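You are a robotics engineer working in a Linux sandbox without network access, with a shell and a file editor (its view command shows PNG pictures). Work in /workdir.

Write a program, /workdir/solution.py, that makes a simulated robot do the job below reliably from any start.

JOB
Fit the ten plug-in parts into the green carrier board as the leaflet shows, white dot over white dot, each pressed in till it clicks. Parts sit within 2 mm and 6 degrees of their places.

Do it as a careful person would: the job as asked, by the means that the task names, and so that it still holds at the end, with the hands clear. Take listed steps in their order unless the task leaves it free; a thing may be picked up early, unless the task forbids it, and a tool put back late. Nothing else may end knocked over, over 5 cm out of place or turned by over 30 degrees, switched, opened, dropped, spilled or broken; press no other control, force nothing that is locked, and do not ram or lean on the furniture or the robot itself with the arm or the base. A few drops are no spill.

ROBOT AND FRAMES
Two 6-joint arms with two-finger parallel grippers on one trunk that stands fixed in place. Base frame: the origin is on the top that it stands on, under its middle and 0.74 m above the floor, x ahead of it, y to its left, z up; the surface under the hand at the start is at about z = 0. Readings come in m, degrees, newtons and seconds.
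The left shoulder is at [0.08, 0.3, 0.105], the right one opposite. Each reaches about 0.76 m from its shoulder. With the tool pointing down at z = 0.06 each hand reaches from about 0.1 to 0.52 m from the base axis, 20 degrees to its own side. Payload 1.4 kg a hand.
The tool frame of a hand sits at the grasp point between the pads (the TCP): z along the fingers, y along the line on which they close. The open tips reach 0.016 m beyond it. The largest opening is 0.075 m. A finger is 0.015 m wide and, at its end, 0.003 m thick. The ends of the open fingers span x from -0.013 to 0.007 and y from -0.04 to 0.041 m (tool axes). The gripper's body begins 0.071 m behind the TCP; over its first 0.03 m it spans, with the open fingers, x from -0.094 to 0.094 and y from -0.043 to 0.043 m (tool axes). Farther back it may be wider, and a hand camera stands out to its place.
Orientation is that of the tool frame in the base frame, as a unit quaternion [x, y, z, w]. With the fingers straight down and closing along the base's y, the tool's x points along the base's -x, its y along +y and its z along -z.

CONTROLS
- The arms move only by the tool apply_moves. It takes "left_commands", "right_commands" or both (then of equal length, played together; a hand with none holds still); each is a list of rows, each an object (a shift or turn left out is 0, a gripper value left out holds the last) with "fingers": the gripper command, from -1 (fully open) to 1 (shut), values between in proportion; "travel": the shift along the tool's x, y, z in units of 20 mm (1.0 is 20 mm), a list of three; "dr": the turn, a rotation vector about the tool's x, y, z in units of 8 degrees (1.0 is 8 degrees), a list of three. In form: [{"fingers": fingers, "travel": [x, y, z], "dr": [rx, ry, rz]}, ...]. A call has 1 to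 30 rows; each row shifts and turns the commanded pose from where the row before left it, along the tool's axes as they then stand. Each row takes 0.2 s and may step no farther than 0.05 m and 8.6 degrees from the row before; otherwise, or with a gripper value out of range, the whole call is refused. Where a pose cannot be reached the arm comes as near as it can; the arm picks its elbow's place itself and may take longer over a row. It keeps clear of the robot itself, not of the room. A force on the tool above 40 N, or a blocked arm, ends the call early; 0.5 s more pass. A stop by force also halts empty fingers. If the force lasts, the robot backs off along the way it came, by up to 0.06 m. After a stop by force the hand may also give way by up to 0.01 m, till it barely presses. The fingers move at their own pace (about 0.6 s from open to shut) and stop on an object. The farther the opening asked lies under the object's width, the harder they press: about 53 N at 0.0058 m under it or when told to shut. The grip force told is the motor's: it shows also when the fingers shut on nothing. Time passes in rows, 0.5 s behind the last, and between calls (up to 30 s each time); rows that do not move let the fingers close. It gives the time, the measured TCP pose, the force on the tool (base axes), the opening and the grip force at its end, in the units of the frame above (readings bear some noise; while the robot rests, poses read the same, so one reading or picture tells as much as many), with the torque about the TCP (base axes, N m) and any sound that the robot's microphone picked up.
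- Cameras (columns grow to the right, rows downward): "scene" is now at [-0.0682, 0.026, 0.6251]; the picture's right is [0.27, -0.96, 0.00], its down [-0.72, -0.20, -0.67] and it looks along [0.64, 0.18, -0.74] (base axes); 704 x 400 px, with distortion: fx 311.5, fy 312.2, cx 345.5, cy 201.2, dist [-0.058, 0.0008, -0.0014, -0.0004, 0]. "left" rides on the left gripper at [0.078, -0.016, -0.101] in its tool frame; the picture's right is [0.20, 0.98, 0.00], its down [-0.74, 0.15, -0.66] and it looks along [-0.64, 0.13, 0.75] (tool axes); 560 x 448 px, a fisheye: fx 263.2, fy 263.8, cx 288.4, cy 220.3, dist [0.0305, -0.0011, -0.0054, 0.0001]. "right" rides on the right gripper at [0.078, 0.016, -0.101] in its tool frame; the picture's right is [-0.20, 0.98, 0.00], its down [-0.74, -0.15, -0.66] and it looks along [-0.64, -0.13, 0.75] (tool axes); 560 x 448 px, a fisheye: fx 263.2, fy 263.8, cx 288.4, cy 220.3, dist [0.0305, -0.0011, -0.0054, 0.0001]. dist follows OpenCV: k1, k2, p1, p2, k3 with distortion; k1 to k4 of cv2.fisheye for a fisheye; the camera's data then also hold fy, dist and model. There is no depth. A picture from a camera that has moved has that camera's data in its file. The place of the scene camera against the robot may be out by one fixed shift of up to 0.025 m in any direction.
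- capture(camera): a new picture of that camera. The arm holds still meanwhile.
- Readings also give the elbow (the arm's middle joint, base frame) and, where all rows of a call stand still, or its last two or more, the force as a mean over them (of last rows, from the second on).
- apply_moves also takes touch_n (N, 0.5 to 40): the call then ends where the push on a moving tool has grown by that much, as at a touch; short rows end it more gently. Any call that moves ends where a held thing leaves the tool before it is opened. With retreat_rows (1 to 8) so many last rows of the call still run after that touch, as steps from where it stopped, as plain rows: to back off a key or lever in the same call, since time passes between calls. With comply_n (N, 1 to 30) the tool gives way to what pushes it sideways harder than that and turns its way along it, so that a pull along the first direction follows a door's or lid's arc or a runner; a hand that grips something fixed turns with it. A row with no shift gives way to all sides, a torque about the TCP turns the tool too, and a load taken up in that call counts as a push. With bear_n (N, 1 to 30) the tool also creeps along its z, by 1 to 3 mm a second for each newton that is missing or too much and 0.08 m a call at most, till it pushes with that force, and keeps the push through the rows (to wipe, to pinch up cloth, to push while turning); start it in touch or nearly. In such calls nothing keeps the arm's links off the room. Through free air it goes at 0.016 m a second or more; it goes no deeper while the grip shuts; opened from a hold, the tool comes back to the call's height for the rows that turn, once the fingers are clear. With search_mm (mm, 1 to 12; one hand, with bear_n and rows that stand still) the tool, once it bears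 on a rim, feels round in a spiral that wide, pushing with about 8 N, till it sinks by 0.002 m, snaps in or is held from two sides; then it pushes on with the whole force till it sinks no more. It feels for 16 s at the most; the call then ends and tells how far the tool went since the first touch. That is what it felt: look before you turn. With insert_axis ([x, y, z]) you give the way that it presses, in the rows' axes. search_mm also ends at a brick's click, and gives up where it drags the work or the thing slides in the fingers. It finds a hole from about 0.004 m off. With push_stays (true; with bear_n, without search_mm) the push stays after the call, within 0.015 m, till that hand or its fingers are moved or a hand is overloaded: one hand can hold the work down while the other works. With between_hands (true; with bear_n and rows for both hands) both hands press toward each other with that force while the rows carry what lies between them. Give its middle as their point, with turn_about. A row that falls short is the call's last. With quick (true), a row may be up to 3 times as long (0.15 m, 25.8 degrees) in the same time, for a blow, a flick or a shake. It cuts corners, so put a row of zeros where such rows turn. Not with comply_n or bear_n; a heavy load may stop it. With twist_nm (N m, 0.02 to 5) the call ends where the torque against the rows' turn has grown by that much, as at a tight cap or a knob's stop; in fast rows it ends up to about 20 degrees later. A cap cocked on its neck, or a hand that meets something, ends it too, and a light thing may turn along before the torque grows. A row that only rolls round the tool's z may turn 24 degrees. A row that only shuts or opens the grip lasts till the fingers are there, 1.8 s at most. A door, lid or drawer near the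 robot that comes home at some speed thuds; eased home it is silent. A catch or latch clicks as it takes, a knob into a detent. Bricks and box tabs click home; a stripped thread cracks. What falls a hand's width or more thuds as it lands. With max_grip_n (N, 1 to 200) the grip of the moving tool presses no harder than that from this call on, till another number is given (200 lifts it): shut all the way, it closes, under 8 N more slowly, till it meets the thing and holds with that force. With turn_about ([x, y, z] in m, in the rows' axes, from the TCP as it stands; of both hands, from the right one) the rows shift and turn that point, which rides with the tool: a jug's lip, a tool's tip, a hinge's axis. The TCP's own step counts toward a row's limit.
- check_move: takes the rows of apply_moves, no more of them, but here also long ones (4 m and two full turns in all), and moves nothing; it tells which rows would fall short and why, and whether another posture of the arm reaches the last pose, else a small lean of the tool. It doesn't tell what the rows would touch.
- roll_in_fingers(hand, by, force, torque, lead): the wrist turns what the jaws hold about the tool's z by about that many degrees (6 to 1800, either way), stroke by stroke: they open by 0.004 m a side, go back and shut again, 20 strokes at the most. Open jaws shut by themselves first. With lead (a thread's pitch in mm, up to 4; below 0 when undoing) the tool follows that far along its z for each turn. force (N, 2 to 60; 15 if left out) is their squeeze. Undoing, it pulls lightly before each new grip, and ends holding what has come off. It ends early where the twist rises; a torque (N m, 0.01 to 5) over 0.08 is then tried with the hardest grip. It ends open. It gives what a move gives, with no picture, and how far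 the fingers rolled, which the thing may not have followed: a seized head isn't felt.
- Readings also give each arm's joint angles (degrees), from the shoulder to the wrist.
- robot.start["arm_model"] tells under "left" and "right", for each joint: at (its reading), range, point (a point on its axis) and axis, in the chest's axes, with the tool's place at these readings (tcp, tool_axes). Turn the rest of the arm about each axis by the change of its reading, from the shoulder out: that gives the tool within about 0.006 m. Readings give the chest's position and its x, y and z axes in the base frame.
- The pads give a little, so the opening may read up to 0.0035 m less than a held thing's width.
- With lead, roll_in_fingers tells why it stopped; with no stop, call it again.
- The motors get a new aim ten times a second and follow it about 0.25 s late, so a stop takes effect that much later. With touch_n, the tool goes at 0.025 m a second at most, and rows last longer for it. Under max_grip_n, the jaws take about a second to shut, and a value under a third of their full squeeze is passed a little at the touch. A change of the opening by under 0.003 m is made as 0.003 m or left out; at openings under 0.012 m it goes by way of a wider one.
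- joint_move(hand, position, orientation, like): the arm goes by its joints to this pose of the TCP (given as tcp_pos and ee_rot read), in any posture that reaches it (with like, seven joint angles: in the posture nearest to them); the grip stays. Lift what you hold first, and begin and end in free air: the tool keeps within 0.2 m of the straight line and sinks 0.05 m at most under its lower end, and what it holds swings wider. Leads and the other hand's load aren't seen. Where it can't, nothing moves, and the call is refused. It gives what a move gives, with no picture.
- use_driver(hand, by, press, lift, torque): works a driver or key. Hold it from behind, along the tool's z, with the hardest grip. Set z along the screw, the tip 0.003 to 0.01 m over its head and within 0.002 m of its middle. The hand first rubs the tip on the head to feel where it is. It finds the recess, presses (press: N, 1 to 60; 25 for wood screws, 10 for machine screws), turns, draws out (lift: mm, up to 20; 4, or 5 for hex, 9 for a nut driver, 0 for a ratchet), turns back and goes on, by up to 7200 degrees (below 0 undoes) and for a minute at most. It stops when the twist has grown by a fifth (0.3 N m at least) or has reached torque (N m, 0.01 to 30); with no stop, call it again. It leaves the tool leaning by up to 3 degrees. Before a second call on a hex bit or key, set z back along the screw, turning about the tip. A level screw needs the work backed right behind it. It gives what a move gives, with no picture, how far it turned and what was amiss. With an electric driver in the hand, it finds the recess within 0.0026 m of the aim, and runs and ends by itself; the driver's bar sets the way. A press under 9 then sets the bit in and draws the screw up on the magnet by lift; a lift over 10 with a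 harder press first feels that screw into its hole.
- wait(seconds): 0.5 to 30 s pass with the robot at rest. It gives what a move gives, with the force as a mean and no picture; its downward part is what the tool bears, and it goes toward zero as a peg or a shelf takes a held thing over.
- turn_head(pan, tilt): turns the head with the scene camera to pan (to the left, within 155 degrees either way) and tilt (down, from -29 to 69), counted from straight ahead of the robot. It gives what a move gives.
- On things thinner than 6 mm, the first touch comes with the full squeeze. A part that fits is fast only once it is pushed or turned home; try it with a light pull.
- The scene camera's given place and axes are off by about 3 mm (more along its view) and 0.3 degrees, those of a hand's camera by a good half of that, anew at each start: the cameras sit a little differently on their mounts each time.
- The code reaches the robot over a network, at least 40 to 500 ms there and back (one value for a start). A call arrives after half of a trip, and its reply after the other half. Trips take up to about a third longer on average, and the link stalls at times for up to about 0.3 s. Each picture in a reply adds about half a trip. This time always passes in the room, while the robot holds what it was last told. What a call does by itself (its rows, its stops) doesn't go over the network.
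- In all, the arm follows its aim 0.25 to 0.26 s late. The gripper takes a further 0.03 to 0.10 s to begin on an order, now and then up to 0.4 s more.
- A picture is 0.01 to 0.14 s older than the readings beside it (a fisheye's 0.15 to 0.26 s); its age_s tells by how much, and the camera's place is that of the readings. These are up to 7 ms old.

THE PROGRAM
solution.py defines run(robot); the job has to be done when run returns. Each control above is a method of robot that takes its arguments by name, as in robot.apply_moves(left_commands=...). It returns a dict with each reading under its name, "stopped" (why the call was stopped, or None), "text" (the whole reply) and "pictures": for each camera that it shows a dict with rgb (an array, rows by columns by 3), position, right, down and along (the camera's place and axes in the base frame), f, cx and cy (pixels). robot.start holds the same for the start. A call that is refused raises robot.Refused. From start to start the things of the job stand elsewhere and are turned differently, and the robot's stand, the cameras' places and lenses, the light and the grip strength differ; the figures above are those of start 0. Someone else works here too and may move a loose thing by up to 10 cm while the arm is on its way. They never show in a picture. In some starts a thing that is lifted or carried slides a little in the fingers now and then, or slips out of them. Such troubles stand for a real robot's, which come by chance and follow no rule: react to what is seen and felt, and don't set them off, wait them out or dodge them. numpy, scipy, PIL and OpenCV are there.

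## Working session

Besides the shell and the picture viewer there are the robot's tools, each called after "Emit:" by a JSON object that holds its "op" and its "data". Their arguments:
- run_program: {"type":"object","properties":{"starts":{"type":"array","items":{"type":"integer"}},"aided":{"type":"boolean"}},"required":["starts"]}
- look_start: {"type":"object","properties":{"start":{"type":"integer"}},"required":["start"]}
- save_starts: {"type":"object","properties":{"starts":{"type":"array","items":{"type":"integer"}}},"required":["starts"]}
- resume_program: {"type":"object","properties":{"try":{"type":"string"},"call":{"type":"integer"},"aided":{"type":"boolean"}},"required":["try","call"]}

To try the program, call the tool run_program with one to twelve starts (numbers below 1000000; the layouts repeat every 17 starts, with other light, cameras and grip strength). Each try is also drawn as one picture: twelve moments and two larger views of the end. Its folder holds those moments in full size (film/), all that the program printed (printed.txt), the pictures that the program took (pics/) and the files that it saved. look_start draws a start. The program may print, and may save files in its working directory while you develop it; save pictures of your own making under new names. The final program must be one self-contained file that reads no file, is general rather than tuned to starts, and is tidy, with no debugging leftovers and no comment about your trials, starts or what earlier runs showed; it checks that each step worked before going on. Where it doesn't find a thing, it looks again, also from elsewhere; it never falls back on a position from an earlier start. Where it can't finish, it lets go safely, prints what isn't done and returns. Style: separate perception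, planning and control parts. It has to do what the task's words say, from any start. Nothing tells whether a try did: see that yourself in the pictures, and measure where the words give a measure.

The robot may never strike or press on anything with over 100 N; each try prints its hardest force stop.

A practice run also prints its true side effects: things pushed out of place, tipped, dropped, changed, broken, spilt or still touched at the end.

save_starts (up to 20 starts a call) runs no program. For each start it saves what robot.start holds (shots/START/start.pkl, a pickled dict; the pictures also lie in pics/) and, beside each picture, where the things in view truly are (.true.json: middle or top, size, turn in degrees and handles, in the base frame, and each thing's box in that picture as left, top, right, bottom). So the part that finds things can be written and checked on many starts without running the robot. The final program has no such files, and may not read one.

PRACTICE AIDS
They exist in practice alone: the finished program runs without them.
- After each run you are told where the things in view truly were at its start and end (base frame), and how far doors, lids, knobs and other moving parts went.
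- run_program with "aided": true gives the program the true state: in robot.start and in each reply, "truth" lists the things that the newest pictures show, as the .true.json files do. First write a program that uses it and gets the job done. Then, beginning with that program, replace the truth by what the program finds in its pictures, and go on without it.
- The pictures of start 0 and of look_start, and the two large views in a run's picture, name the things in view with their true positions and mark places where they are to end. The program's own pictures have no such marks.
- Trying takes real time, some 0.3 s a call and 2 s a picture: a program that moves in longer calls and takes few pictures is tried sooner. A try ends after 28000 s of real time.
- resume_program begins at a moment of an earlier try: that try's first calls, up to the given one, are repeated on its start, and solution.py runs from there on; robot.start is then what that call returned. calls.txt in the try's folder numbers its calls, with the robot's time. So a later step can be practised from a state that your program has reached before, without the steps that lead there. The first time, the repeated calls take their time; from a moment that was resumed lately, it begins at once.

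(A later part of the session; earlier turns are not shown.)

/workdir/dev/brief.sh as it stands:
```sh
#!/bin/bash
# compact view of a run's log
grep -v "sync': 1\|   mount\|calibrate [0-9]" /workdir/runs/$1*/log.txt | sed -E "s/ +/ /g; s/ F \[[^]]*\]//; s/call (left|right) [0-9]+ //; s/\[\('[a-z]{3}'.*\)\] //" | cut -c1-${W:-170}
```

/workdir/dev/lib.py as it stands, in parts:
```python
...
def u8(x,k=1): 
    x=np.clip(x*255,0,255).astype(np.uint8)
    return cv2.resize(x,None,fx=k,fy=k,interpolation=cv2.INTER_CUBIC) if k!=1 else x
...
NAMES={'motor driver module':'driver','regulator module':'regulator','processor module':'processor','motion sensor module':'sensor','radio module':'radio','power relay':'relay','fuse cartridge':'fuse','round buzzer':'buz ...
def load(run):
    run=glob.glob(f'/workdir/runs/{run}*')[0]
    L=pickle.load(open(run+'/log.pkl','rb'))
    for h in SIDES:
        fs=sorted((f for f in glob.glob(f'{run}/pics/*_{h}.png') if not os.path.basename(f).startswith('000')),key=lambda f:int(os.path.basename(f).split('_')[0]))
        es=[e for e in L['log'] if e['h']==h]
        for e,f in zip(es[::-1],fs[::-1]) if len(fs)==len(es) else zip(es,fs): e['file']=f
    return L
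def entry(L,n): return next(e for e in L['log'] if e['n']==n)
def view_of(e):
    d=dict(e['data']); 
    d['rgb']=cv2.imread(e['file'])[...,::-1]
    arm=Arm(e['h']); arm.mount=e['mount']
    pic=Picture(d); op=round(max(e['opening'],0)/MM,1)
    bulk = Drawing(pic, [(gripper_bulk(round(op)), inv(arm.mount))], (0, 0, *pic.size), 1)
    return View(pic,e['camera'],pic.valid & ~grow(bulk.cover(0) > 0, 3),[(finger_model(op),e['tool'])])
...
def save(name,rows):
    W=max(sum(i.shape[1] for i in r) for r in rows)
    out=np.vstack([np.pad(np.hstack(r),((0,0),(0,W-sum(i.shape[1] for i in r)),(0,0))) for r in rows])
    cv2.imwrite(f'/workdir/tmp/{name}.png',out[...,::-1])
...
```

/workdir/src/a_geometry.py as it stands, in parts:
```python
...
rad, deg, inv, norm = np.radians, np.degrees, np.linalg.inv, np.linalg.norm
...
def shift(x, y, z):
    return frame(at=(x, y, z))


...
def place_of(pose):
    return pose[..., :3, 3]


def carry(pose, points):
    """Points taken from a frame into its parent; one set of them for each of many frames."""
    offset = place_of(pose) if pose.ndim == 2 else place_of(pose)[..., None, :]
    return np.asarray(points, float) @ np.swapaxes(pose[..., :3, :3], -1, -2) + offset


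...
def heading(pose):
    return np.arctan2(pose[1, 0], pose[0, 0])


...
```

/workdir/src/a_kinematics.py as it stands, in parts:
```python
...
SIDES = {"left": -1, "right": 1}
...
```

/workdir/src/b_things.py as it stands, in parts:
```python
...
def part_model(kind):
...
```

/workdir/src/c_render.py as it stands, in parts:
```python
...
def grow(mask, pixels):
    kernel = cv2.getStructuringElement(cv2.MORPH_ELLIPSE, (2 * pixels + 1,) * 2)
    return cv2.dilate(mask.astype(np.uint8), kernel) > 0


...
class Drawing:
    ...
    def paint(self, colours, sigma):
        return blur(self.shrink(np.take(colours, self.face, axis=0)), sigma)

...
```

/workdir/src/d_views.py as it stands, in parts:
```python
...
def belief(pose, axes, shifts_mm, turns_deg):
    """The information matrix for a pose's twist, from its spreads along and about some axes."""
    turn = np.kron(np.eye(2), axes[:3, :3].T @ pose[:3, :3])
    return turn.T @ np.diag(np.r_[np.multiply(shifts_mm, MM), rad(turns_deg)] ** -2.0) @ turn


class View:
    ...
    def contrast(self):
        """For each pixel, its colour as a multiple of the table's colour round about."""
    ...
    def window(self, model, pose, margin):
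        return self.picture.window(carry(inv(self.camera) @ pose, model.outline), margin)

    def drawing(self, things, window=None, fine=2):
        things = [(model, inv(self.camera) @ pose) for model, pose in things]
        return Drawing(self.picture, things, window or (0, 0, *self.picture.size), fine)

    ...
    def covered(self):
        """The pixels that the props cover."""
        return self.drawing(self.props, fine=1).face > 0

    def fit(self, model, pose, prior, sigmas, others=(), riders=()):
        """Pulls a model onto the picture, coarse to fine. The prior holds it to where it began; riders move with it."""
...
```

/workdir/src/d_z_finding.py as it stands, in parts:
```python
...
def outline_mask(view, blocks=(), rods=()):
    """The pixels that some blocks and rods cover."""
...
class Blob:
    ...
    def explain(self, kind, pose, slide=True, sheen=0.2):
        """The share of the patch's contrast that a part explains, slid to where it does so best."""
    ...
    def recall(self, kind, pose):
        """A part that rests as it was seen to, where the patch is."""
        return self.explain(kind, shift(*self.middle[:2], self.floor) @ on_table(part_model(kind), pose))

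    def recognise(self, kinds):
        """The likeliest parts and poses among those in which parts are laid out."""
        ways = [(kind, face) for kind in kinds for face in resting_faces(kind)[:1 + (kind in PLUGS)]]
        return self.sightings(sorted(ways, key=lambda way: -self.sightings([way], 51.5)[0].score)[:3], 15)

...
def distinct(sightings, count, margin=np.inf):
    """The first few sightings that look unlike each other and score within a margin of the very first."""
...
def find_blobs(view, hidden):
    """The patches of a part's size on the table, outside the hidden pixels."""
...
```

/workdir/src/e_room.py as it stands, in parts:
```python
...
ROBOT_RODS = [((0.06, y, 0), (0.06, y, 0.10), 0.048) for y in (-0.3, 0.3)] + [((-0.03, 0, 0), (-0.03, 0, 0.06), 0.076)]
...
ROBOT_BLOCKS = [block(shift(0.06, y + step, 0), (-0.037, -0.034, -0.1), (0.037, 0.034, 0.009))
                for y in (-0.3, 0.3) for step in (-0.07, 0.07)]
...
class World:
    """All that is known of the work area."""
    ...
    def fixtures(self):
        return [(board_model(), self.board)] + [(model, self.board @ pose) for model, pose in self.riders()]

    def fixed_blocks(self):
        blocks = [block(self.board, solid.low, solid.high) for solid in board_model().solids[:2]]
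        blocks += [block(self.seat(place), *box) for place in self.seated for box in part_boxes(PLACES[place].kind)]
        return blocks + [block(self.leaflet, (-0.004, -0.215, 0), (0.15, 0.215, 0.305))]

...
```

```bash
cd /workdir; for d in runs/033_*; do echo "== $d"; grep -h "DROPPED\|STRAY\|SETBACK\|no plan\|bad hold\|width\|wide\|snap" $d/log.txt | grep -v "on purpose" | sed -E "s/ +/ /g; s/call.*heard: //" | cut -c1-140 | awk '/snap/{printf "S "; next} {print}' | uniq -c | cut -c7-; done
```

```text
== runs/033_start0
1 S [93 190s] DROPPED driver socket ([0.361, 0.216, 0.029], 0)
1 [140 326s] STRAY 4 views driver None 
1 [277 724s] STRAY 4 views driver None 
1 S [373 906s] STRAY 4 views driver [360. 199. 32.9] y72.3 | vs truth [-1. 1. -0.] yaw -90 tilt 96/95
1 S [472 1111s] DROPPED regulator board ([0.295, 0.171, 0.027], 171)
1 [491 1153s] STRAY 4 views regulator [293.3 171. 38.1] y27.7 | vs truth [-0. 1. 1.] yaw 85 tilt 170/171
1 [503 1218s] STRAY 4 views regulator [293.1 170.6 38. ] y27.9 | vs truth [-0. 0. 1.] yaw 84 tilt 170/171
1 [559 1367s] SETBACK the part isn't where it was seen
1 S [810 1901s] DROPPED sensor board ([0.208, 0.186, 0.009], 127)
1 [828 1940s] STRAY 4 views sensor [201.2 186.2 15.9] y-168.3 | vs truth [0. 1. 2.] yaw -91 tilt 125/127
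1 [844 2013s] STRAY 4 views sensor None 
1 S [945 2214s] DROPPED radio table ([0.179, 0.243, 0.008], 160)
1 [966 2277s] STRAY 4 views radio None 
1 [1029 2435s] SETBACK the part isn't where it was seen
1 [1049 2495s] STRAY 4 views radio None 
1 [1074 2588s] SETBACK the part isn't where it was seen
1 [1090 2634s] STRAY 4 views radio None 
1 S S S S S 
== runs/033_start1
1 S S [154 316s] wide 27.00
1 [159 322s] wide 27.00
1 [160 322s] width 44.00
1 [163 325s] SETBACK the fingers haven't closed on the part as planned
1 [201 428s] SETBACK there is no way to take the part
1 [232 508s] SETBACK there is no way to take the part
1 [266 598s] SETBACK there is no way to take the part
1 [294 671s] SETBACK there is no way to take the part
1 [321 739s] SETBACK there is no way to take the part
1 [349 812s] SETBACK there is no way to take the part
1 [377 887s] SETBACK there is no way to take the part
1 [405 960s] SETBACK there is no way to take the part
1 [433 1035s] SETBACK there is no way to take the part
1 [461 1109s] SETBACK there is no way to take the part
1 [499 1215s] SETBACK there is no way to take the part
1 S [593 1358s] DROPPED processor board ([0.379, -0.122, 0.012], 139)
1 [608 1387s] SETBACK the part isn't where it was seen
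1 [621 1421s] SETBACK the part isn't where it was seen
1 [658 1500s] SETBACK the part isn't where it was seen
1 [675 1548s] STRAY 4 views processor None 
1 [689 1609s] SETBACK the part isn't where it was seen
1 [706 1657s] STRAY 4 views processor None 
1 S [809 1842s] DROPPED sensor board ([0.231, -0.161, 0.009], 127)
1 [829 1894s] STRAY 4 views sensor None 
1 S S [964 2105s] DROPPED buzzer socket ([0.221, -0.067, 0.029], 45)
1 [987 2160s] STRAY 4 views buzzer None 
1 [1079 2406s] STRAY 4 views buzzer [223.5 -72.2 22.1] y-156.2 | vs truth [-1. -0. -1.] yaw 13 tilt 43/45
1 [1091 2460s] STRAY 4 views buzzer [223.7 -72.9 24.1] y-104.3 | vs truth [-1. -0. 0.] yaw 19 tilt 52/45
1 S S [1275 2782s] DROPPED fuse table ([0.28, 0.179, 0.01], 180)
1 [1402 2928s] SETBACK the part doesn't go in
1 S [1523 3168s] SETBACK there is no way to take the part
1 [1558 3258s] SETBACK there is no way to take the part
1 [1589 3339s] SETBACK there is no way to take the part
1 [1618 3412s] SETBACK there is no way to take the part
1 S 
== runs/033_start10
1 [47 118s] DROPPED driver board ([0.221, -0.052, 0.013], 151)
1 [102 280s] STRAY 4 views driver [214.5 -52. 22.5] y-98.7 | vs truth [-2. -1. 0.] yaw -178 tilt 153/151
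1 [187 539s] SETBACK there is no way to take the part
1 S S S S [449 1025s] DROPPED processor table ([0.152, -0.113, 0.007], 0)
1 [478 1104s] STRAY 4 views processor None 
1 [489 1164s] SETBACK the part isn't where it was seen
1 S S S S [733 1626s] DROPPED relay board ([0.142, -0.054, 0.009], 90)
1 [758 1694s] STRAY 4 views relay None 
1 S [890 1980s] DROPPED fuse socket ([0.271, -0.01, 0.029], 0)
1 [912 2038s] STRAY 3 views fuse [269.5 -11. 18.9] y91.9 | vs truth [-2. -1. -0.] yaw 1 tilt 2/0
1 S 
== runs/033_start11
1 S [124 261s] DROPPED driver socket ([0.307, 0.115, 0.033], 39)
1 [156 342s] STRAY 4 views driver [313.1 117.9 24.6] y-87.5 | vs truth [-0. 1. -0.] yaw 2 tilt 39/39
1 S S [252 519s] bad hold the arm can't get down to the part
1 [254 521s] bad hold the arm can't get down to the part
1 [256 523s] bad hold the arm can't get down to the part
1 [258 525s] bad hold the arm can't get down to the part
1 [274 558s] SETBACK a pose is out of reach
1 [276 560s] bad hold the arm can't get down to the part
1 [278 562s] bad hold the arm can't get down to the part
1 [283 576s] bad hold the arm can't get down to the part
1 [285 577s] bad hold the arm can't get down to the part
1 [287 579s] bad hold the arm can't get down to the part
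1 [290 582s] bad hold the arm can't get down to the part
1 [292 584s] bad hold the arm can't get down to the part
1 [295 587s] bad hold the arm can't get down to the part
1 [298 590s] bad hold the arm can't get down to the part
1 [301 593s] bad hold the arm can't get down to the part
1 [303 595s] bad hold the arm can't get down to the part
1 [305 597s] bad hold the arm can't get down to the part
1 [352 680s] DROPPED regulator board ([0.398, 0.136, 0.01], 171)
1 S S S S S [754 1340s] DROPPED relay board ([0.269, 0.25, 0.009], 90)
1 S [862 1509s] DROPPED fuse table ([0.397, 0.348, 0.005], 90)
1 S 
== runs/033_start3
1 S S [162 334s] SETBACK the part isn't where it was seen
1 [205 412s] DROPPED driver socket ([0.358, 0.069, 0.031], 29)
1 [244 525s] STRAY 4 views driver None 
1 [386 958s] STRAY 4 views driver [362.6 70.2 22.7] y-88.5 | vs truth [-0. -0. 1.] yaw 1 tilt 29/29
1 [399 1023s] STRAY 4 views driver None 
1 S [484 1208s] DROPPED processor table ([0.109, -0.17, 0.007], 0)
1 S S S S [745 1672s] DROPPED relay board ([0.325, 0.26, 0.013], 0)
1 S [842 1838s] DROPPED fuse board ([0.278, 0.058, 0.023], 90)
1 [861 1885s] STRAY 3 views fuse [267.3 62. 24.2] y82.0 | vs truth [-1. 2. 2.] yaw 92 tilt 84/90
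1 S [998 2202s] STRAY 3 views driver None 
1 [1085 2466s] STRAY 4 views driver [362.6 70. 22.4] y-89.0 | vs truth [-0. -0. 1.] yaw 0 tilt 29/29
1 [1098 2532s] STRAY 3 views driver [362.8 70.2 21.9] y-88.8 | vs truth [-0. -0. 0.] yaw 0 tilt 30/29
1 S 
== runs/033_start5
1 [68 174s] DROPPED driver socket ([0.361, 0.162, 0.029], 0)
1 [117 325s] STRAY 4 views driver [359.6 160.6 19.9] y-90.6 | vs truth [-1. -1. 1.] yaw -1 tilt 1/0
1 S S S [347 789s] DROPPED regulator board ([0.363, -0.074, 0.01], 171)
1 S S [515 1124s] DROPPED sensor board ([0.289, 0.146, 0.027], 180)
1 [534 1178s] STRAY 4 views sensor [288.6 145.1 36.3] y80.2 | vs truth [-0. -1. 0.] yaw -90 tilt 179/180
1 [548 1245s] STRAY 4 views sensor [288.5 145.3 36.8] y80.0 | vs truth [-1. -1. 1.] yaw -165 tilt 178/180
1 S S S [767 1710s] DROPPED relay table ([0.143, -0.095, 0.013], 180)
1 S S 
== runs/033_start6
1 [69 200s] DROPPED driver table ([0.408, 0.193, 0.011], 180)
1 [98 275s] STRAY 4 views driver [ 209.8 -125.3 14.5] y41.9 | vs truth [ 8. 18. 11.] yaw -3 tilt 46/0
1 [114 342s] STRAY 4 views driver None 
1 S [239 626s] DROPPED driver board ([0.286, 0.025, 0.028], 0)
1 [257 666s] STRAY 4 views driver [283.6 24.5 19.4] y-161.1 | vs truth [-2. -1. 2.] yaw -0 tilt 3/0
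1 [274 745s] STRAY 4 views driver [283.9 25. 19.1] y-161.1 | vs truth [-2. 0. 2.] yaw -0 tilt 1/0
1 S S [357 914s] bad hold the arm can't get down to the part
1 [400 992s] DROPPED regulator board ([0.338, 0.007, 0.032], 152)
1 [433 1081s] STRAY 4 views regulator [331.7 8.7 40.3] y127.8 | vs truth [-2. -0. -0.] yaw -58 tilt 150/152
1 [451 1167s] STRAY 3 views regulator [334.9 7. 38.3] y135.1 | vs truth [-2. 3. -3.] yaw 38 tilt 163/152
1 [462 1226s] width 14.40
1 [465 1229s] SETBACK the fingers haven't closed on the part as planned
1 [484 1285s] STRAY 4 views regulator [339.5 -2.1 37.4] y120.6 | vs truth [-3. 0. -1.] yaw 78 tilt 178/179
1 S S S S S S [1129 2528s] DROPPED regulator socket ([0.358, -0.08, 0.031], 38)
1 [1148 2575s] STRAY 4 views regulator [361.6 -78.3 22.9] y-88.2 | vs truth [-2. 0. -0.] yaw 2 tilt 39/38
1 S 
== runs/033_start9
1 S [156 301s] DROPPED driver board ([0.419, 0.121, 0.016], 99)
1 [187 377s] STRAY 4 views driver [415.9 110.1 17.6] y173.8 | vs truth [-2. -1. 0.] yaw -3 tilt 97/99
1 [199 434s] STRAY 4 views driver [416.4 110.3 16.4] y177.6 | vs truth [-2. -0. -1.] yaw 1 tilt 96/99
1 [209 473s] SETBACK the fingers don't get down to the part
1 [237 549s] STRAY 4 views driver [419.5 141.8 21.8] y-149.2 | vs truth [-1. 2. 0.] yaw -75 tilt 174/180
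1 [250 611s] STRAY 3 views driver [420.1 142.7 22.8] y-150.8 | vs truth [-3. 0. 2.] yaw 86 tilt 164/180
1 S [350 818s] DROPPED driver board ([0.152, 0.133, 0.011], 0)
1 [370 866s] STRAY 4 views driver None 
1 S S S [539 1139s] DROPPED sensor table ([0.436, 0.244, 0.009], 127)
1 [559 1182s] STRAY 3 views sensor None 
1 S S S S [861 1690s] DROPPED fuse socket ([0.257, 0.089, 0.026], 110)
1 [880 1730s] STRAY 3 views fuse [266.6 89.9 26.7] y-85.8 | vs truth [-0. 1. -2.] yaw 179 tilt 104/110
1 S 
```

```bash
cd /workdir/dev && W=250 bash brief.sh 033_start1/ 2>/dev/null | head -1; W=250; grep -v "sync': 1\|   mount\|calibrate [0-9]" ../runs/033_start1/log.txt | sed -E "s/ +/ /g; s/call (left|right) [0-9]+ //" | cut -c1-250 | awk -F'[][ ]' '$2>=125 && $2<=240' | grep -v "socket b\|LANDED\|=====" | head -70
```

```text
[126 255s] {'bear_n': 20} [308.9 17.5 44.5] F [4.9, 3.4, 18.1] w 14.00 heard: snap
[131 259s] plan left 7.1 w 15.00 pitch 0 cant 13 [120. 80. 0.] y150.0 up [0. 0. 1.]
[140 282s] seen exactly driver 0.82 [145.4 246. 0. ] y-128.9 whole [('dri', 0.82, -129), ('dri', 0.82, -129), ('dri', 0.694, 51)] | vs truth [-3. -0. -1.] yaw -1 tilt 0/0
[140 282s] plan right 34.0 w 28.00 pitch 38 cant 0 [120. 80. 0.] y-150.0 up [0. 0. 1.]
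[149 307s] seen exactly driver 0.66 [145.5 244.2 0. ] y135.7 [('dri', 0.575, 138), ('dri', 0.567, 138), ('dri', 0.539, 137), ('dri', 0.499, -44), ('dri', 0.497, 104), ('dri', 0.483, 83), ('dri', 0.431, -106), ('dri', 0.43, -173), ('dri', 0.424, 5), (
[149 307s] plan right 68.0 w 24.00 pitch 38 cant 0 [ 280. -200. 0.] y-30.0 up [0. 0. 1.]
[154 316s] wide 27.00
[159 322s] wide 27.00
[160 322s] width 44.00
[160 322s] trouble: the fingers haven't closed on the part as planned
[163 325s] SETBACK the fingers haven't closed on the part as planned
[163 325s] plan left 0.1 w 15.20 pitch 0 cant 13 [120. 80. 0.] y0.0 up [0. 0. 1.]
[172 349s] seen exactly driver 0.82 [146.1 244.4 0. ] y-135.4 whole [('dri', 0.823, -135), ('dri', 0.405, 132)] | vs truth [-3. -1. -1.] yaw -0 tilt 0/0
[172 349s] plan right 34.0 w 28.00 pitch 38 cant 0 [120. 80. 0.] y-150.0 up [0. 0. 1.]
[181 373s] seen exactly driver 0.68 [144.6 243.9 0. ] y130.7 whole [('dri', 0.58, 128), ('dri', 0.554, 131), ('dri', 0.548, 131), ('dri', 0.53, 99), ('dri', 0.501, 55), ('dri', 0.495, 75), ('dri', 0.47, -134), ('dri', 0.442, -113), ('dri', 0.419, 175
[181 373s] plan right 4.1 w 15.20 pitch 18 cant 12 [120. 80. 0.] y180.0 up [0. 0. 1.]
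[186 385s] seen exactly driver 0.92 [144.5 243.1 0. ] y-135.1 whole [('dri', 0.922, -135), ('dri', 0.788, 46), ('dri', 0.458, 124)] | vs truth [-5. -2. -1.] yaw -0 tilt 0/0
[186 385s] plan right 34.0 w 28.00 pitch 38 cant 0 [120. 80. 0.] y-150.0 up [0. 0. 1.]
[192 402s] seen exactly driver 0.67 [146.9 244. 0. ] y132.4 whole [('dri', 0.552, 130), ('dri', 0.544, 97), ('dri', 0.532, 129), ('dri', 0.472, 57), ('dri', 0.462, 75), ('dri', 0.458, -140), ('dri', 0.436, 60), ('dri', 0.404, -6), ('dri', 0.4, -180),
[192 402s] plan left 0.1 w 15.20 pitch 0 cant 13 [120. 80. 0.] y0.0 up [0. 0. 1.]
[201 428s] seen exactly driver 0.82 [145.9 244.6 0. ] y-135.5 whole [('dri', 0.824, -136), ('dri', 0.436, 130)] | vs truth [-3. -0. -1.] yaw -1 tilt 0/0
[201 428s] SETBACK there is no way to take the part
[201 428s] plan right 34.0 w 28.00 pitch 38 cant 0 [120. 80. 0.] y-150.0 up [0. 0. 1.]
[210 452s] seen exactly driver 0.65 [146. 243.7 0. ] y128.8 whole [('dri', 0.565, 138), ('dri', 0.559, 129), ('dri', 0.484, 56), ('dri', 0.463, 61), ('dri', 0.461, 76), ('dri', 0.446, -133), ('dri', 0.39, -3), ('dri', 0.387, -176), ('dri', 0.386, -11
[210 452s] plan right 4.1 w 15.20 pitch 18 cant 12 [120. 80. 0.] y180.0 up [0. 0. 1.]
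[215 463s] seen exactly driver 0.91 [144.7 243.2 0. ] y-134.9 whole [('dri', 0.911, -135), ('dri', 0.786, 46), ('dri', 0.456, 123)] | vs truth [-4. -2. -1.] yaw 0 tilt 0/0
[215 463s] seen processor 0.88 [119.5 441.4 0. ] y-105.0 | vs truth [-222. 731. 0.] yaw -125 tilt 0/0
[215 463s] plan right 34.0 w 28.00 pitch 38 cant 0 [120. 80. 0.] y-150.0 up [0. 0. 1.]
[221 480s] seen exactly driver 0.64 [146.7 243.6 0. ] y130.8 whole [('dri', 0.533, 134), ('dri', 0.531, 130), ('dri', 0.472, 64), ('dri', 0.471, 75), ('dri', 0.442, -141), ('dri', 0.437, 60), ('dri', 0.42, -110), ('dri', 0.42, 93), ('dri', 0.4, -3), 
[221 480s] plan right 4.1 w 15.20 pitch 18 cant 12 [120. 80. 0.] y180.0 up [0. 0. 1.]
[226 492s] seen exactly driver 0.91 [145.4 243.6 0. ] y-134.8 whole [('dri', 0.907, -135), ('dri', 0.776, 46), ('dri', 0.451, 122)] | vs truth [-4. -1. -1.] yaw 0 tilt 0/0
[226 492s] plan right 34.0 w 28.00 pitch 38 cant 0 [120. 80. 0.] y-150.0 up [0. 0. 1.]
[232 508s] seen exactly driver 0.68 [145.2 244. 0. ] y134.1 whole [('dri', 0.539, 128), ('dri', 0.517, 132), ('dri', 0.5, 73), ('dri', 0.498, 99), ('dri', 0.485, 57), ('dri', 0.48, 100), ('dri', 0.457, -140), ('dri', 0.428, -114), ('dri', 0.387, -3),
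[232 508s] SETBACK there is no way to take the part
[232 508s] plan left 0.1 w 15.20 pitch 0 cant 13 [120. 80. 0.] y0.0 up [0. 0. 1.]
```

```bash
cd /workdir/dev && cat ov.py; sed -n 30,60p lib.py; cat > q1.py <<'EOF'
from lib import *
L=load('033_start1/'[:-1]+'') if False else None
import glob
def loadx(run):
    run='/workdir/runs/'+run
    L=pickle.load(open(run+'/log.pkl','rb'))
    for h in SIDES:
        fs=sorted((f for f in glob.glob(f'{run}/pics/*_{h}.png') if not os.path.basename(f).startswith('000')),key=lambda f:int(os.path.basename(f).split('_')[0]))
        es=[e for e in L['log'] if e['h']==h]
        print(h,len(fs),len(es))
loadx('033_start1')
EOF
python q1.py
```

```text
from lib import *
L=load(sys.argv[1]); rows=[[],[]]
half=int(os.environ.get('H',55))
for n in map(int,sys.argv[2:]):
    e=entry(L,n); v=view_of(e)
    items=[]
    if e.get('pose') is not None: items.append((part_model(e['kind']),e['pose'])); c=carry(e['pose'],part_model(e['kind']).middle)
    else: c=carry(e['tool'],(0,0,0.025))
    items+=v.props+[(board_model(),e.get('board',e['wboard']))]
    a,b=overlay(v,items,c,half,max(1,round(200/half)))
    rows[0].append(lab(a,n)); rows[1].append(b)
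save('ov',rows)
def overlay(view,items,centre,half=60,k=4,only=None):
    c=view.pixels(centre).round().astype(int); c=np.clip(c,half,np.array(view.picture.size)-half)
    w=(c[0]-half,c[1]-half,c[0]+half,c[1]+half)
    img=u8(view.picture.rgb[w[1]:w[3],w[0]:w[2]],k).copy(); raw=img.copy()
    d=Drawing(view.picture,[(m,inv(view.camera)@p) for m,p in items],w,k)
    f=d.face; own=d.owner[f]
    for i,col in enumerate([(0,255,0),(255,255,0),(255,0,255),(0,255,255)][:only or 4]):
        g=np.where(own==i,f,0); e=np.zeros(f.shape,bool); e[1:]|=g[1:]!=g[:-1]; e[:,1:]|=g[:,1:]!=g[:,:-1]
        img[e]=(0.4*img[e]+0.6*np.array(col)).astype(np.uint8)
    return raw,img
def save(name,rows):
    W=max(sum(i.shape[1] for i in r) for r in rows)
    out=np.vstack([np.pad(np.hstack(r),((0,0),(0,W-sum(i.shape[1] for i in r)),(0,0))) for r in rows])
    cv2.imwrite(f'/workdir/tmp/{name}.png',out[...,::-1])
def lab(img,t): cv2.putText(img,str(t),(4,16),0,0.55,(255,255,255),1,cv2.LINE_AA); return img
left 62 62
right 241 241
```

```bash
cd /workdir/dev && sed -i "s#    run=glob.glob(f'/workdir/runs/{run}\*')\[0\]#    run=min(glob.glob(f'/workdir/runs/{run}*'),key=len)#" lib.py && H=70 python ov.py 033_start1 140 149 181 186 && cat > q1.py <<'EOF'
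from lib import *
L=load('033_start1'); save('full',[[u8(view_of(entry(L,n)).picture.rgb) for n in (149,181)]])
EOF
python q1.py
```

```text
(no output)
```

View /workdir/tmp/ov.png

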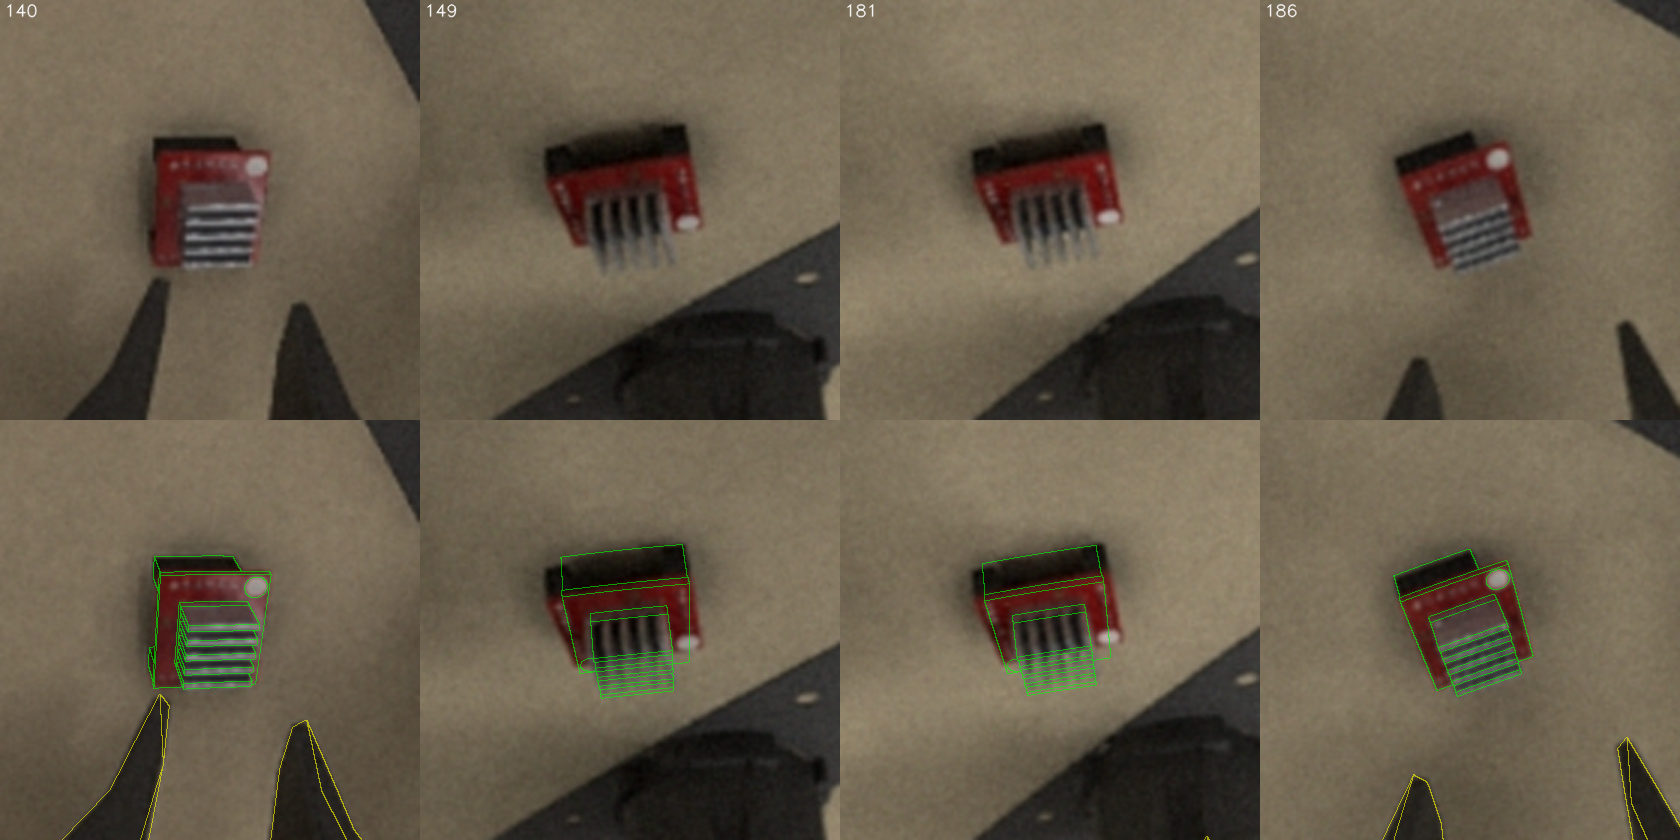

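View /workdir/tmp/full.png

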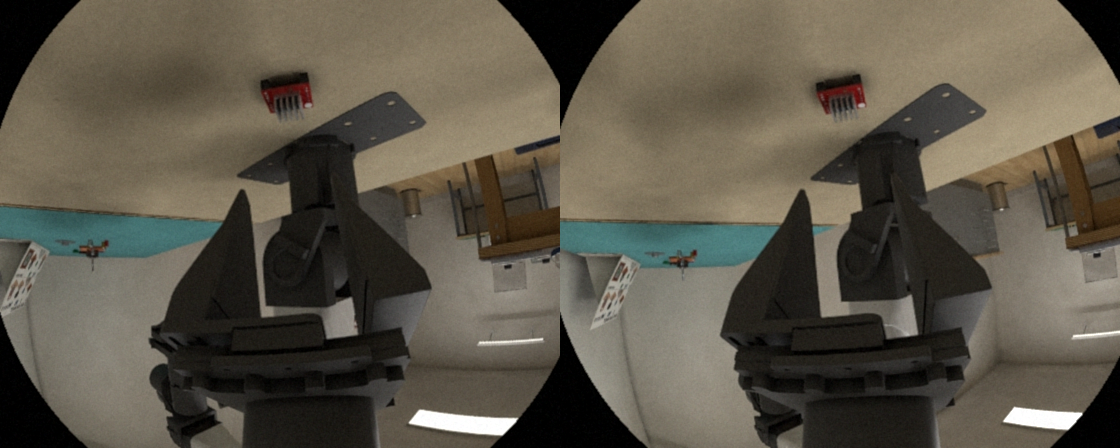

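```bash
cd /workdir/dev && cat > q2.py <<'EOF'
from lib import *
L=load('033_start1'); good=entry(L,140)['pose']; rows=[]
for n in (149,181):
    e=entry(L,n); v=view_of(e); w=World(e['wboard'],shift(0.6,0,0))
    hidden=grow(outline_mask(v,w.fixed_blocks()+ROBOT_BLOCKS,ROBOT_RODS)|v.covered(),2)
    b=min(find_blobs(v,hidden),key=lambda b:norm(b.middle-place_of(good))); m=part_model('driver')
    for s in [b.recall('driver',good),*distinct(b.recognise(['driver']),5,0.2)]:
        f=v.fit(m,s.pose,belief(s.pose,np.eye(4),[10,10,1.5],[.1,.1,10]),(3,2,1.2,0.7),w.fixtures())
        print(n,round(deg(heading(s.pose))),round(s.score,2),'->',round(deg(heading(f.pose))),place_of(f.pose)*1000,round(f.agreement,2),[round(b.explain('driver',f.pose,False,x).score,2) for x in (0,.3,.55)])
        if not rows or rows[-1][0]!=n:
            win=v.window(m,f.pose,12); d=v.drawing([(m,f.pose)],win); rows.append((n,[u8(v.picture.rgb[d.pixels],5),u8(d.paint(d.expected*v.light,1.2),5),u8(v.contrast[d.pixels]*.5,5)]))
save('ov',[r for _,r in rows])
EOF
python q2.py; cat ../src/b_solids.py | sed -n 1,91p
```

```text
149 -129 0.55 -> -129 [148.536 241.695  -0.441] 0.64 [np.float64(0.59), np.float64(0.52), np.float64(0.33)]
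149 150 0.7 -> 136 [147.07  242.697   1.675] 0.5 [np.float64(0.82), np.float64(0.77), np.float64(0.61)]
149 -30 0.62 -> -28 [147.109 242.496   0.976] 0.47 [np.float64(0.67), np.float64(0.62), np.float64(0.46)]
149 -120 0.57 -> -129 [148.498 241.73   -0.506] 0.64 [np.float64(0.59), np.float64(0.52), np.float64(0.33)]
149 105 0.57 -> 134 [147.249 242.677   1.604] 0.5 [np.float64(0.81), np.float64(0.76), np.float64(0.6)]
149 -75 0.55 -> -50 [146.115 244.458  -0.342] 0.39 [np.float64(0.66), np.float64(0.6), np.float64(0.45)]
181 -129 0.59 -> -136 [147.283 240.116  -0.539] 0.64 [np.float64(0.6), np.float64(0.52), np.float64(0.32)]
181 135 0.77 -> 131 [146.011 242.075   1.827] 0.53 [np.float64(0.82), np.float64(0.78), np.float64(0.63)]
181 -45 0.66 -> -36 [145.986 241.267   0.721] 0.47 [np.float64(0.68), np.float64(0.62), np.float64(0.46)]
181 -135 0.57 -> -136 [147.183 240.259  -0.596] 0.64 [np.float64(0.6), np.float64(0.52), np.float64(0.32)]
# =============================================================================
# MODELS: the shapes of the board, the parts and the fingers (sizes in mm)
# =============================================================================

class Solid:
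    """A convex body given by its planes, perhaps with a convex hollow that is open at the top."""

    def __init__(self, planes, faces, low, high):
        self.planes, self.faces = np.asarray(planes, float), np.asarray(faces, np.int16)
        self.low, self.high = np.asarray(low, float), np.asarray(high, float)
        self.hollow = None

    def pull_in(self, points):
        """Points of the box round the body, moved toward its upright axis till they are on the body."""
        axis = (self.low + self.high) / 2 * (1, 1, 0) + points * (0, 0, 1)
        walls = self.planes[self.planes[:, Z] == 0]
        excess = ((points - axis) @ walls[:, :3].T / (walls[:, 3] - axis @ walls[:, :3].T)).max(1, initial=1)
        return axis + (points - axis) / excess[:, None]


def facing(normal):
    """Which of the six sides a normal points to, and that side's direction."""
    side = int(np.argmax(np.r_[normal, np.negative(normal)]))
    return side, np.vstack([np.eye(3), -np.eye(3)])[side]


class Model:
    """Solids whose faces have an expected colour, relative to that of the table."""

    def __init__(self):
        self.solids, self.tags, self._looks = [], {}, []

    def _face(self, name, material, side, normal):
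        """The number of a face. Faces of one name, material and side share their colour."""
        if (name, material, side) not in self.tags:
            self.tags[name, material, side] = len(self._looks)
            self._looks.append((*MATERIALS[material], normal))
        return self.tags[name, material, side]

    def colours(self, up):
        """The faces' colours under a light from above, which is given in the model's axes."""
        top, side, normal = self.looks
        return side + (top - side) * np.maximum(normal @ up, 0)[:, None]

    def _prism(self, name, material, normals, offsets, z, low, high):
        planes = [(*n, 0, d * MM) for n, d in zip(normals, offsets)] + [(0, 0, 1, z[1] * MM), (0, 0, -1, -z[0] * MM)]
        printed = z[1] - z[0] < 0.3
        faces = [self._face(name, material, *facing(UP if printed else plane[:3])) for plane in planes]
        return Solid(planes, faces, np.r_[low, z[0]] * MM, np.r_[high, z[1]] * MM)

    def _block(self, name, material, at, size, z):
        low, high = np.subtract(at, np.divide(size, 2)), np.add(at, np.divide(size, 2))
        return self._prism(name, material, [(1, 0), (-1, 0), (0, 1), (0, -1)],
                           [high[0], -low[0], high[1], -low[1]], z, low, high)

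    def _disc(self, name, material, at, radius, z):
        count = 20 if radius > 4 else 10
        angles = np.arange(count) * 2 * np.pi / count
        normals = np.c_[np.cos(angles), np.sin(angles)]
        offsets = normals @ at + radius * (1 - 1.6 / count ** 2)
        return self._prism(name, material, normals, offsets, z, np.subtract(at, radius), np.add(at, radius))

    def _shape(self, name, material, at, size, z):
        return (self._block if np.ndim(size) else self._disc)(name, material, at, size, z)

    def add(self, name, material, at, size, z):
        """A block (size: length and width) or an upright cylinder (size: radius) between two heights."""
        self.solids.append(self._shape(name, material, at, size, z))
        return self

    def hollow(self, name, lining, floor, at, size, bottom):
        """Hollows out the last solid from its top down to the given height."""
        outer = self.solids[-1]
        outer.hollow = self._shape(name, lining, at, size, (bottom, outer.high[2] / MM + 0.01))
        outer.hollow.faces[-1] = self._face(name, floor, "floor", UP)

    def add_hull(self, name, material, corners):
        corners = np.asarray(corners, float) * MM
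        planes = np.unique(ConvexHull(corners).equations.round(7), axis=0) * (1, 1, 1, -1)
        faces = [self._face(name, material, *facing(plane[:3])) for plane in planes]
        self.solids.append(Solid(planes, faces, corners.min(0), corners.max(0)))
        return self

    def done(self):
        grid = np.array(list(itertools.product((0, 0.25, 0.5, 0.75, 1), (0, 0.25, 0.5, 0.75, 1), (0, 1))))
        self.probes = np.array([s.low + grid * (s.high - s.low) for s in self.solids])
        self.points = np.vstack([solid.pull_in(probes) for solid, probes in zip(self.solids, self.probes)])
        self.looks = np.array(self._looks).transpose(1, 0, 2)
        self.low, self.high = self.probes.min((0, 1)), self.probes.max((0, 1))
        self.middle, self.outline = (self.low + self.high) / 2, self.low + grid * (self.high - self.low)
        return self
```

View /workdir/tmp/ov.png

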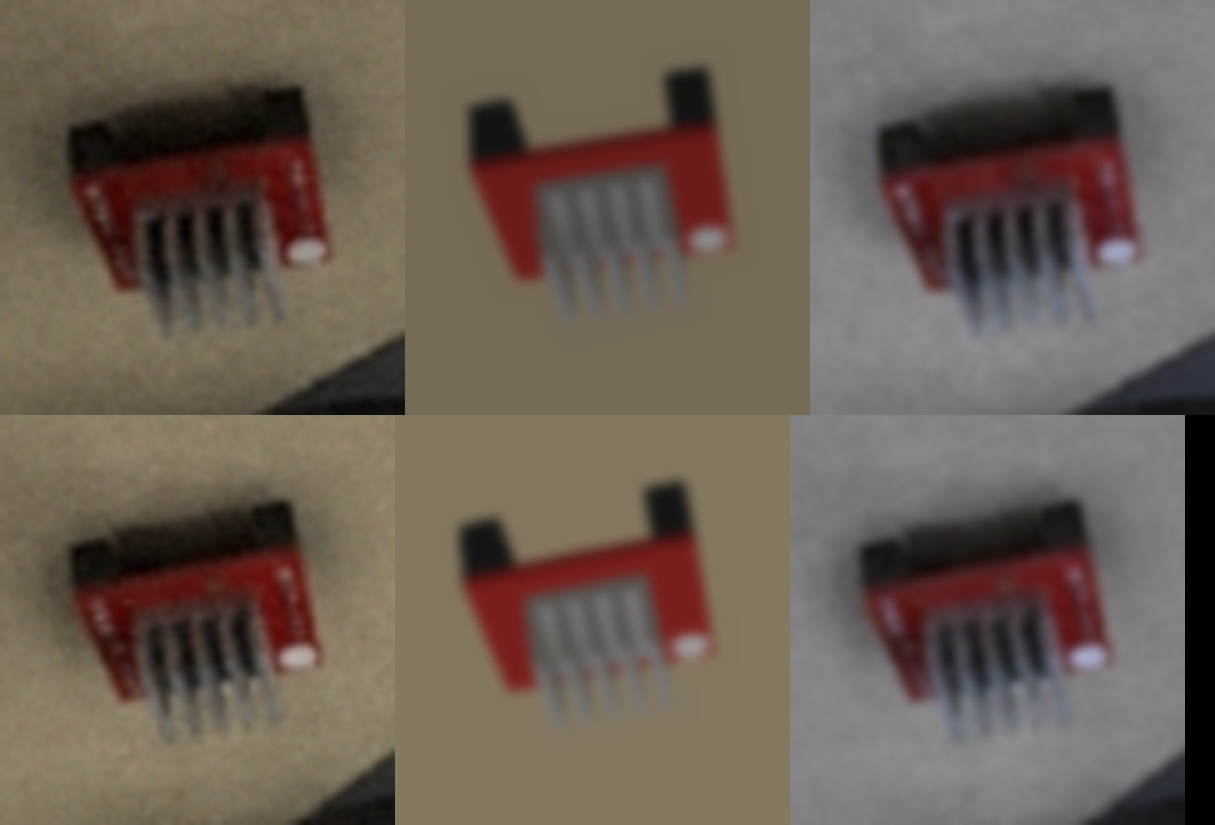

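```bash
cd /workdir/dev && ls ../runs | tr '\n' ' '; du -sh ../runs; cat > mk_looks.py <<'EOF'
from lib import *
out=[]
for run in sorted(glob.glob('/workdir/runs/03[0-3]_*')):
    try: L=load(os.path.basename(run))
    except Exception as ex: print(run,ex); continue
    for e in L['log']:
        if e.get('tag')!='look' or e.get('kind') is None or not e['truth']: continue
        m=carry(e['pose'],part_model(e['kind']).middle)
        t=min((t for t in e['truth'] if t['name'] in NAMES),key=lambda t:norm(np.subtract(t['centre'],m)),default=None)
        if t is None or norm(np.subtract(t['centre'],m))>0.03: continue
        e=dict(e); e['t']=t; e['run']=os.path.basename(run); del e['truth']; out.append(e)
pickle.dump(out,open('looks.pkl','wb')); print(len(out))
import collections
print(collections.Counter((NAMES[e['t']['name']],e['t']['tilt']<5) for e in out))
EOF
python mk_looks.py; sed -n 1,260p ../src/c_render.py | sed -n 75,260p
```

```text
002_start1 003_start6 004_start6 005_start6 006_start4 007_start6 008_start6 009_start6 010_start6 011_start6 012_start6 013_start6 014_start6 015_start6 016_start6 017_start23 018_start23 019_start6 020_start6 021_start6 022_start6 023_start20 024_start13 024_start20 024_start8 025_start0 025_start13 025_start2 025_start5 025_start7 025_start8 026_start0 026_start2 027_start0 027_start1 027_start2 027_start3 027_start4 027_start8 028_start10 028_start11 028_start12 028_start14 028_start15 028_start16 028_start6 028_start9 029_start0 029_start11 030_start0 031_start10 031_start11 031_start12 031_start14 031_start15 031_start16 031_start6 031_start9 032_start13 032_start15 032_start2 032_start4 032_start7 032_start8 033_start0 033_start1 033_start10 033_start11 033_start3 033_start5 033_start6 033_start9 3.5G	../runs
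665
Counter({('driver', True): 195, ('regulator', False): 64, ('fuse', False): 55, ('regulator', True): 52, ('processor', True): 48, ('relay', False): 41, ('buzzer', True): 38, ('sensor', True): 35, ('radio', True): 30, ('relay', True): 29, ('fuse', True): 29, ('driver', False): 17, ('processor', False): 16, ('sensor', False): 9, ('radio', False): 7})
        high = np.clip(np.ceil(pixels.max(0)) + margin + 1, 0, self.size)
        return tuple(int(v) for v in (*low, *high))

    def pixel_jacobian(self, points):
        step = 1e-5
        return np.stack([self.project(points + step * axis) - self.project(points - step * axis)
                         for axis in np.eye(3)], -1) / (2 * step)


def blur(image, sigma):
    return cv2.GaussianBlur(image, (0, 0), sigma, borderType=cv2.BORDER_REPLICATE) if sigma else image


def grow(mask, pixels):
    kernel = cv2.getStructuringElement(cv2.MORPH_ELLIPSE, (2 * pixels + 1,) * 2)
    return cv2.dilate(mask.astype(np.uint8), kernel) > 0


def sample(image, pixels):
    pixels = pixels.astype(np.float32)
    return cv2.remap(image, pixels[:, :1], pixels[:, 1:], cv2.INTER_LINEAR,
                     borderMode=cv2.BORDER_REPLICATE)[:, 0]


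def extreme(values, rows, pick, better):
    """Per pixel, the least or greatest of some planes' values, and that plane."""
    best, plane = values[rows[0]], np.full(values.shape[1:], rows[0], np.int16)
    for row in rows[1:]:
        plane[better(values[row], best)] = row
        best = pick(best, values[row])
    return best, plane


def cut(planes, camera, rays):
    """Inverse distances at which rays enter and leave a convex body, with the planes met."""
    slack = planes[:, 3] - planes[:, :3] @ camera[:3, 3]
    slack[np.abs(slack) < 1e-7] = 1e-7
    slopes = (planes[:, :3] @ camera[:3, :3] / slack[:, None]).astype(np.float32)
    values = (slopes @ rays.reshape(-1, 3).T).reshape(len(planes), *rays.shape[:2])
    front, back = np.flatnonzero(slack < 0), np.flatnonzero(slack > 0)
    if not len(front):
        nothing = np.zeros(rays.shape[:2], np.float32)
        return nothing, nothing.astype(np.int16), nothing, values
    enter, plane = extreme(values, front, np.minimum, np.less)
    leave = np.maximum(values[back].max(0), 0) if len(back) else np.zeros_like(enter)
    return enter, plane, leave, (values, back)


class Drawing:
    """Models ray-cast into a window of a picture: which face each ray meets, and how near."""

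    def __init__(self, picture, items, window, fine=2):
        self.picture, self.window, self.fine = picture, window, fine
        left, top, right, bottom = window
        self.pixels = np.s_[top:bottom, left:right]
        rays = picture.ray_table(fine)[top * fine:bottom * fine, left * fine:right * fine]
        self.face = np.zeros(rays.shape[:2], np.int16)
        self.nearness = np.zeros(rays.shape[:2], np.float32)
        self.owner = np.concatenate([[-1]] + [np.full(len(m.tags), i) for i, (m, _) in enumerate(items)])
        self.expected = np.vstack([[1, 1, 1]] + [model.colours((picture.given @ pose)[Z, :3]) for model, pose in items],
                                  dtype=np.float32)
        first = 1
        for model, pose in items:
            self._draw(model, pose, rays, first)
            first += len(model.tags)

    def _draw(self, model, pose, rays, first):
        camera = inv(pose)
        probes = self.picture.project(carry(pose, model.probes)) - self.window[:2]
        limit = rays.shape[1], rays.shape[0]
        low, high = probes.min(1), probes.max(1)
        margin = 1.5 + 0.02 * (high - low).max(1, keepdims=True)
        low = np.clip((low - margin) * self.fine, 0, limit).astype(int)
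        high = np.clip((high + margin + 1) * self.fine, 0, limit).astype(int)
        for solid, (x0, y0), (x1, y1) in zip(model.solids, low, high):
            if x1 <= x0 or y1 <= y0:
                continue
            area = np.s_[y0:y1, x0:x1]
            enter, plane, leave, _ = cut(solid.planes, camera, rays[area])
            hit, face = enter > leave, solid.faces[plane]
            if solid.hollow is not None and hit.any():
                mouth, _, wall, (values, back) = cut(solid.hollow.planes, camera, rays[area])
                inside = (mouth >= enter) & (wall < enter)
                plane = extreme(values, back, np.maximum, np.greater)[1]
                enter = np.where(inside, wall, enter)
                face = np.where(inside, solid.hollow.faces[plane], face)
            hit &= enter > self.nearness[area]
            np.copyto(self.nearness[area], enter, where=hit)
            np.copyto(self.face[area], face + np.int16(first), where=hit)

    def shrink(self, image):
        left, top, right, bottom = self.window
        return cv2.resize(image, (right - left, bottom - top), interpolation=cv2.INTER_AREA)

    def paint(self, colours, sigma):
        return blur(self.shrink(np.take(colours, self.face, axis=0)), sigma)

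    def cover(self, item):
        """The share of each pixel that shows one of the items."""
        return self.shrink(np.take((self.owner == item).astype(np.float32), self.face))

    def shares(self):
        """A sparse matrix: the share of each pixel that each face covers."""
        height, width = (n // self.fine for n in self.face.shape)
        faces = self.face.reshape(height, self.fine, width, self.fine).transpose(0, 2, 1, 3).ravel()
        count = self.fine ** 2
        return sparse.csr_matrix((np.full(len(faces), 1 / count, np.float32), faces.astype(np.int32),
                                  np.arange(0, len(faces) + 1, count)), (height * width, len(self.owner)))

    def seen_colours(self, usable, start, trust):
        """The colour of each face as the picture shows it; small faces stay near their start colour."""
        shares, image = self.shares(), self.picture.rgb[self.pixels]
        weight = usable.astype(np.float32)
        area = (shares.T @ weight.ravel())[:, None]
        colours = start.copy()
        for _ in range(4):
            drawn = blur((shares @ colours).reshape(image.shape), LENS_BLUR)
            error = blur((image - drawn) * weight[..., None], LENS_BLUR)
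            colours += (shares.T @ error.reshape(-1, 3) + trust * (start - colours)) / (area + trust)
        return np.clip(colours, 0, 1)

    def nearest_surface(self, reach):
        """For each pixel, the distance to the nearest surface within reach, and the item it belongs to."""
        middle = np.s_[self.fine // 2::self.fine, self.fine // 2::self.fine]
        nearness, owner = self.nearness[middle], self.owner[self.face[middle]]
        kernel = cv2.getStructuringElement(cv2.MORPH_ELLIPSE, (2 * reach + 1,) * 2)
        best, whose = np.zeros_like(nearness), np.full(owner.shape, -1)
        for item in np.unique(owner[owner >= 0]):
            near = cv2.dilate(np.where(owner == item, nearness, 0).astype(np.float32), kernel)
            whose[near > best] = item
            best = np.maximum(best, near)
        return 1 / np.maximum(best, 1e-3), whose


def band_pass(image, usable, sigma, flatten=0.85):
    """An image smoothed by sigma, and freed from slow changes of light and of contrast."""
    weight = usable.astype(np.float32)

    def smooth(values, width):
        return blur(values * weight[..., None], width).reshape(values.shape) / (blur(weight, width)[..., None] + 1e-4)

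    image = np.maximum(image, 0.01) ** 0.6
    detail = smooth(image, sigma) - flatten * smooth(image, 2.5 + 2 * sigma)
    return 0.1 * detail / np.sqrt(smooth((detail ** 2).sum(-1, keepdims=True), 2 + 2 * sigma) + 0.02 ** 2)


class Match:
    """A drawing set against the picture, to pull one of its items into place."""

    def __init__(self, drawing, item, pose, colours, usable, sigma, most=5000):
        picture = self.picture = drawing.picture
        self.corner = np.array(drawing.window[:2])
        self.seen = band_pass(picture.rgb[drawing.pixels], usable, sigma)
        self.drawn = band_pass(drawing.paint(colours, LENS_BLUR), usable, sigma)
        slope = np.stack([cv2.Scharr(self.drawn, cv2.CV_32F, *d) / 32 for d in ((1, 0), (0, 1))], -1)
        reach = int(round(1.5 + sigma))
        distance, whose = drawing.nearest_surface(reach)
        strength = np.sqrt((slope ** 2).sum((2, 3))) * ((whose == item) & ~grow(~usable, reach - 1))
        rows, cols = np.nonzero(strength > max(0.06 * strength.max(), 1e-3))
        keep = np.s_[::len(rows) // most + 1]
        rows, cols = self.at = rows[keep], cols[keep]
        self.count = len(rows)
        points = picture.ray_table(1)[drawing.pixels][rows, cols] * distance[rows, cols, None]
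        self.points = carry(inv(pose), points)
        self.template = self.drawn[rows, cols]
        along = slope[rows, cols] @ (picture.pixel_jacobian(points.astype(float)) @ pose[:3, :3])
        self.jacobian = np.concatenate([along, np.cross(self.points[:, None], along)], -1)

    def residual(self, pose):
        return sample(self.seen, self.picture.project(carry(pose, self.points)) - self.corner) - self.template

    def normal_equations(self, pose):
        """The information matrix and the pull on the item's twist."""
        error = self.residual(pose)
        size = (error ** 2).sum(1)
        scale = max(np.median(size), 1e-4)
        weight = 1 / (scale + size / 3) / PIXELS_PER_SAMPLE
        weighted = (self.jacobian * weight[:, None, None]).reshape(-1, 6)
        return weighted.T @ self.jacobian.reshape(-1, 6), -weighted.T @ error.ravel()

    def agreement(self, pose):
        """The correlation of drawn and seen, 1 at best."""
        drawn = self.template - self.template.mean(0)
        seen = self.residual(pose) + self.template
        seen -= seen.mean(0)
        return float((drawn * seen).sum() / (norm(drawn) * norm(seen) + 1e-9))
```

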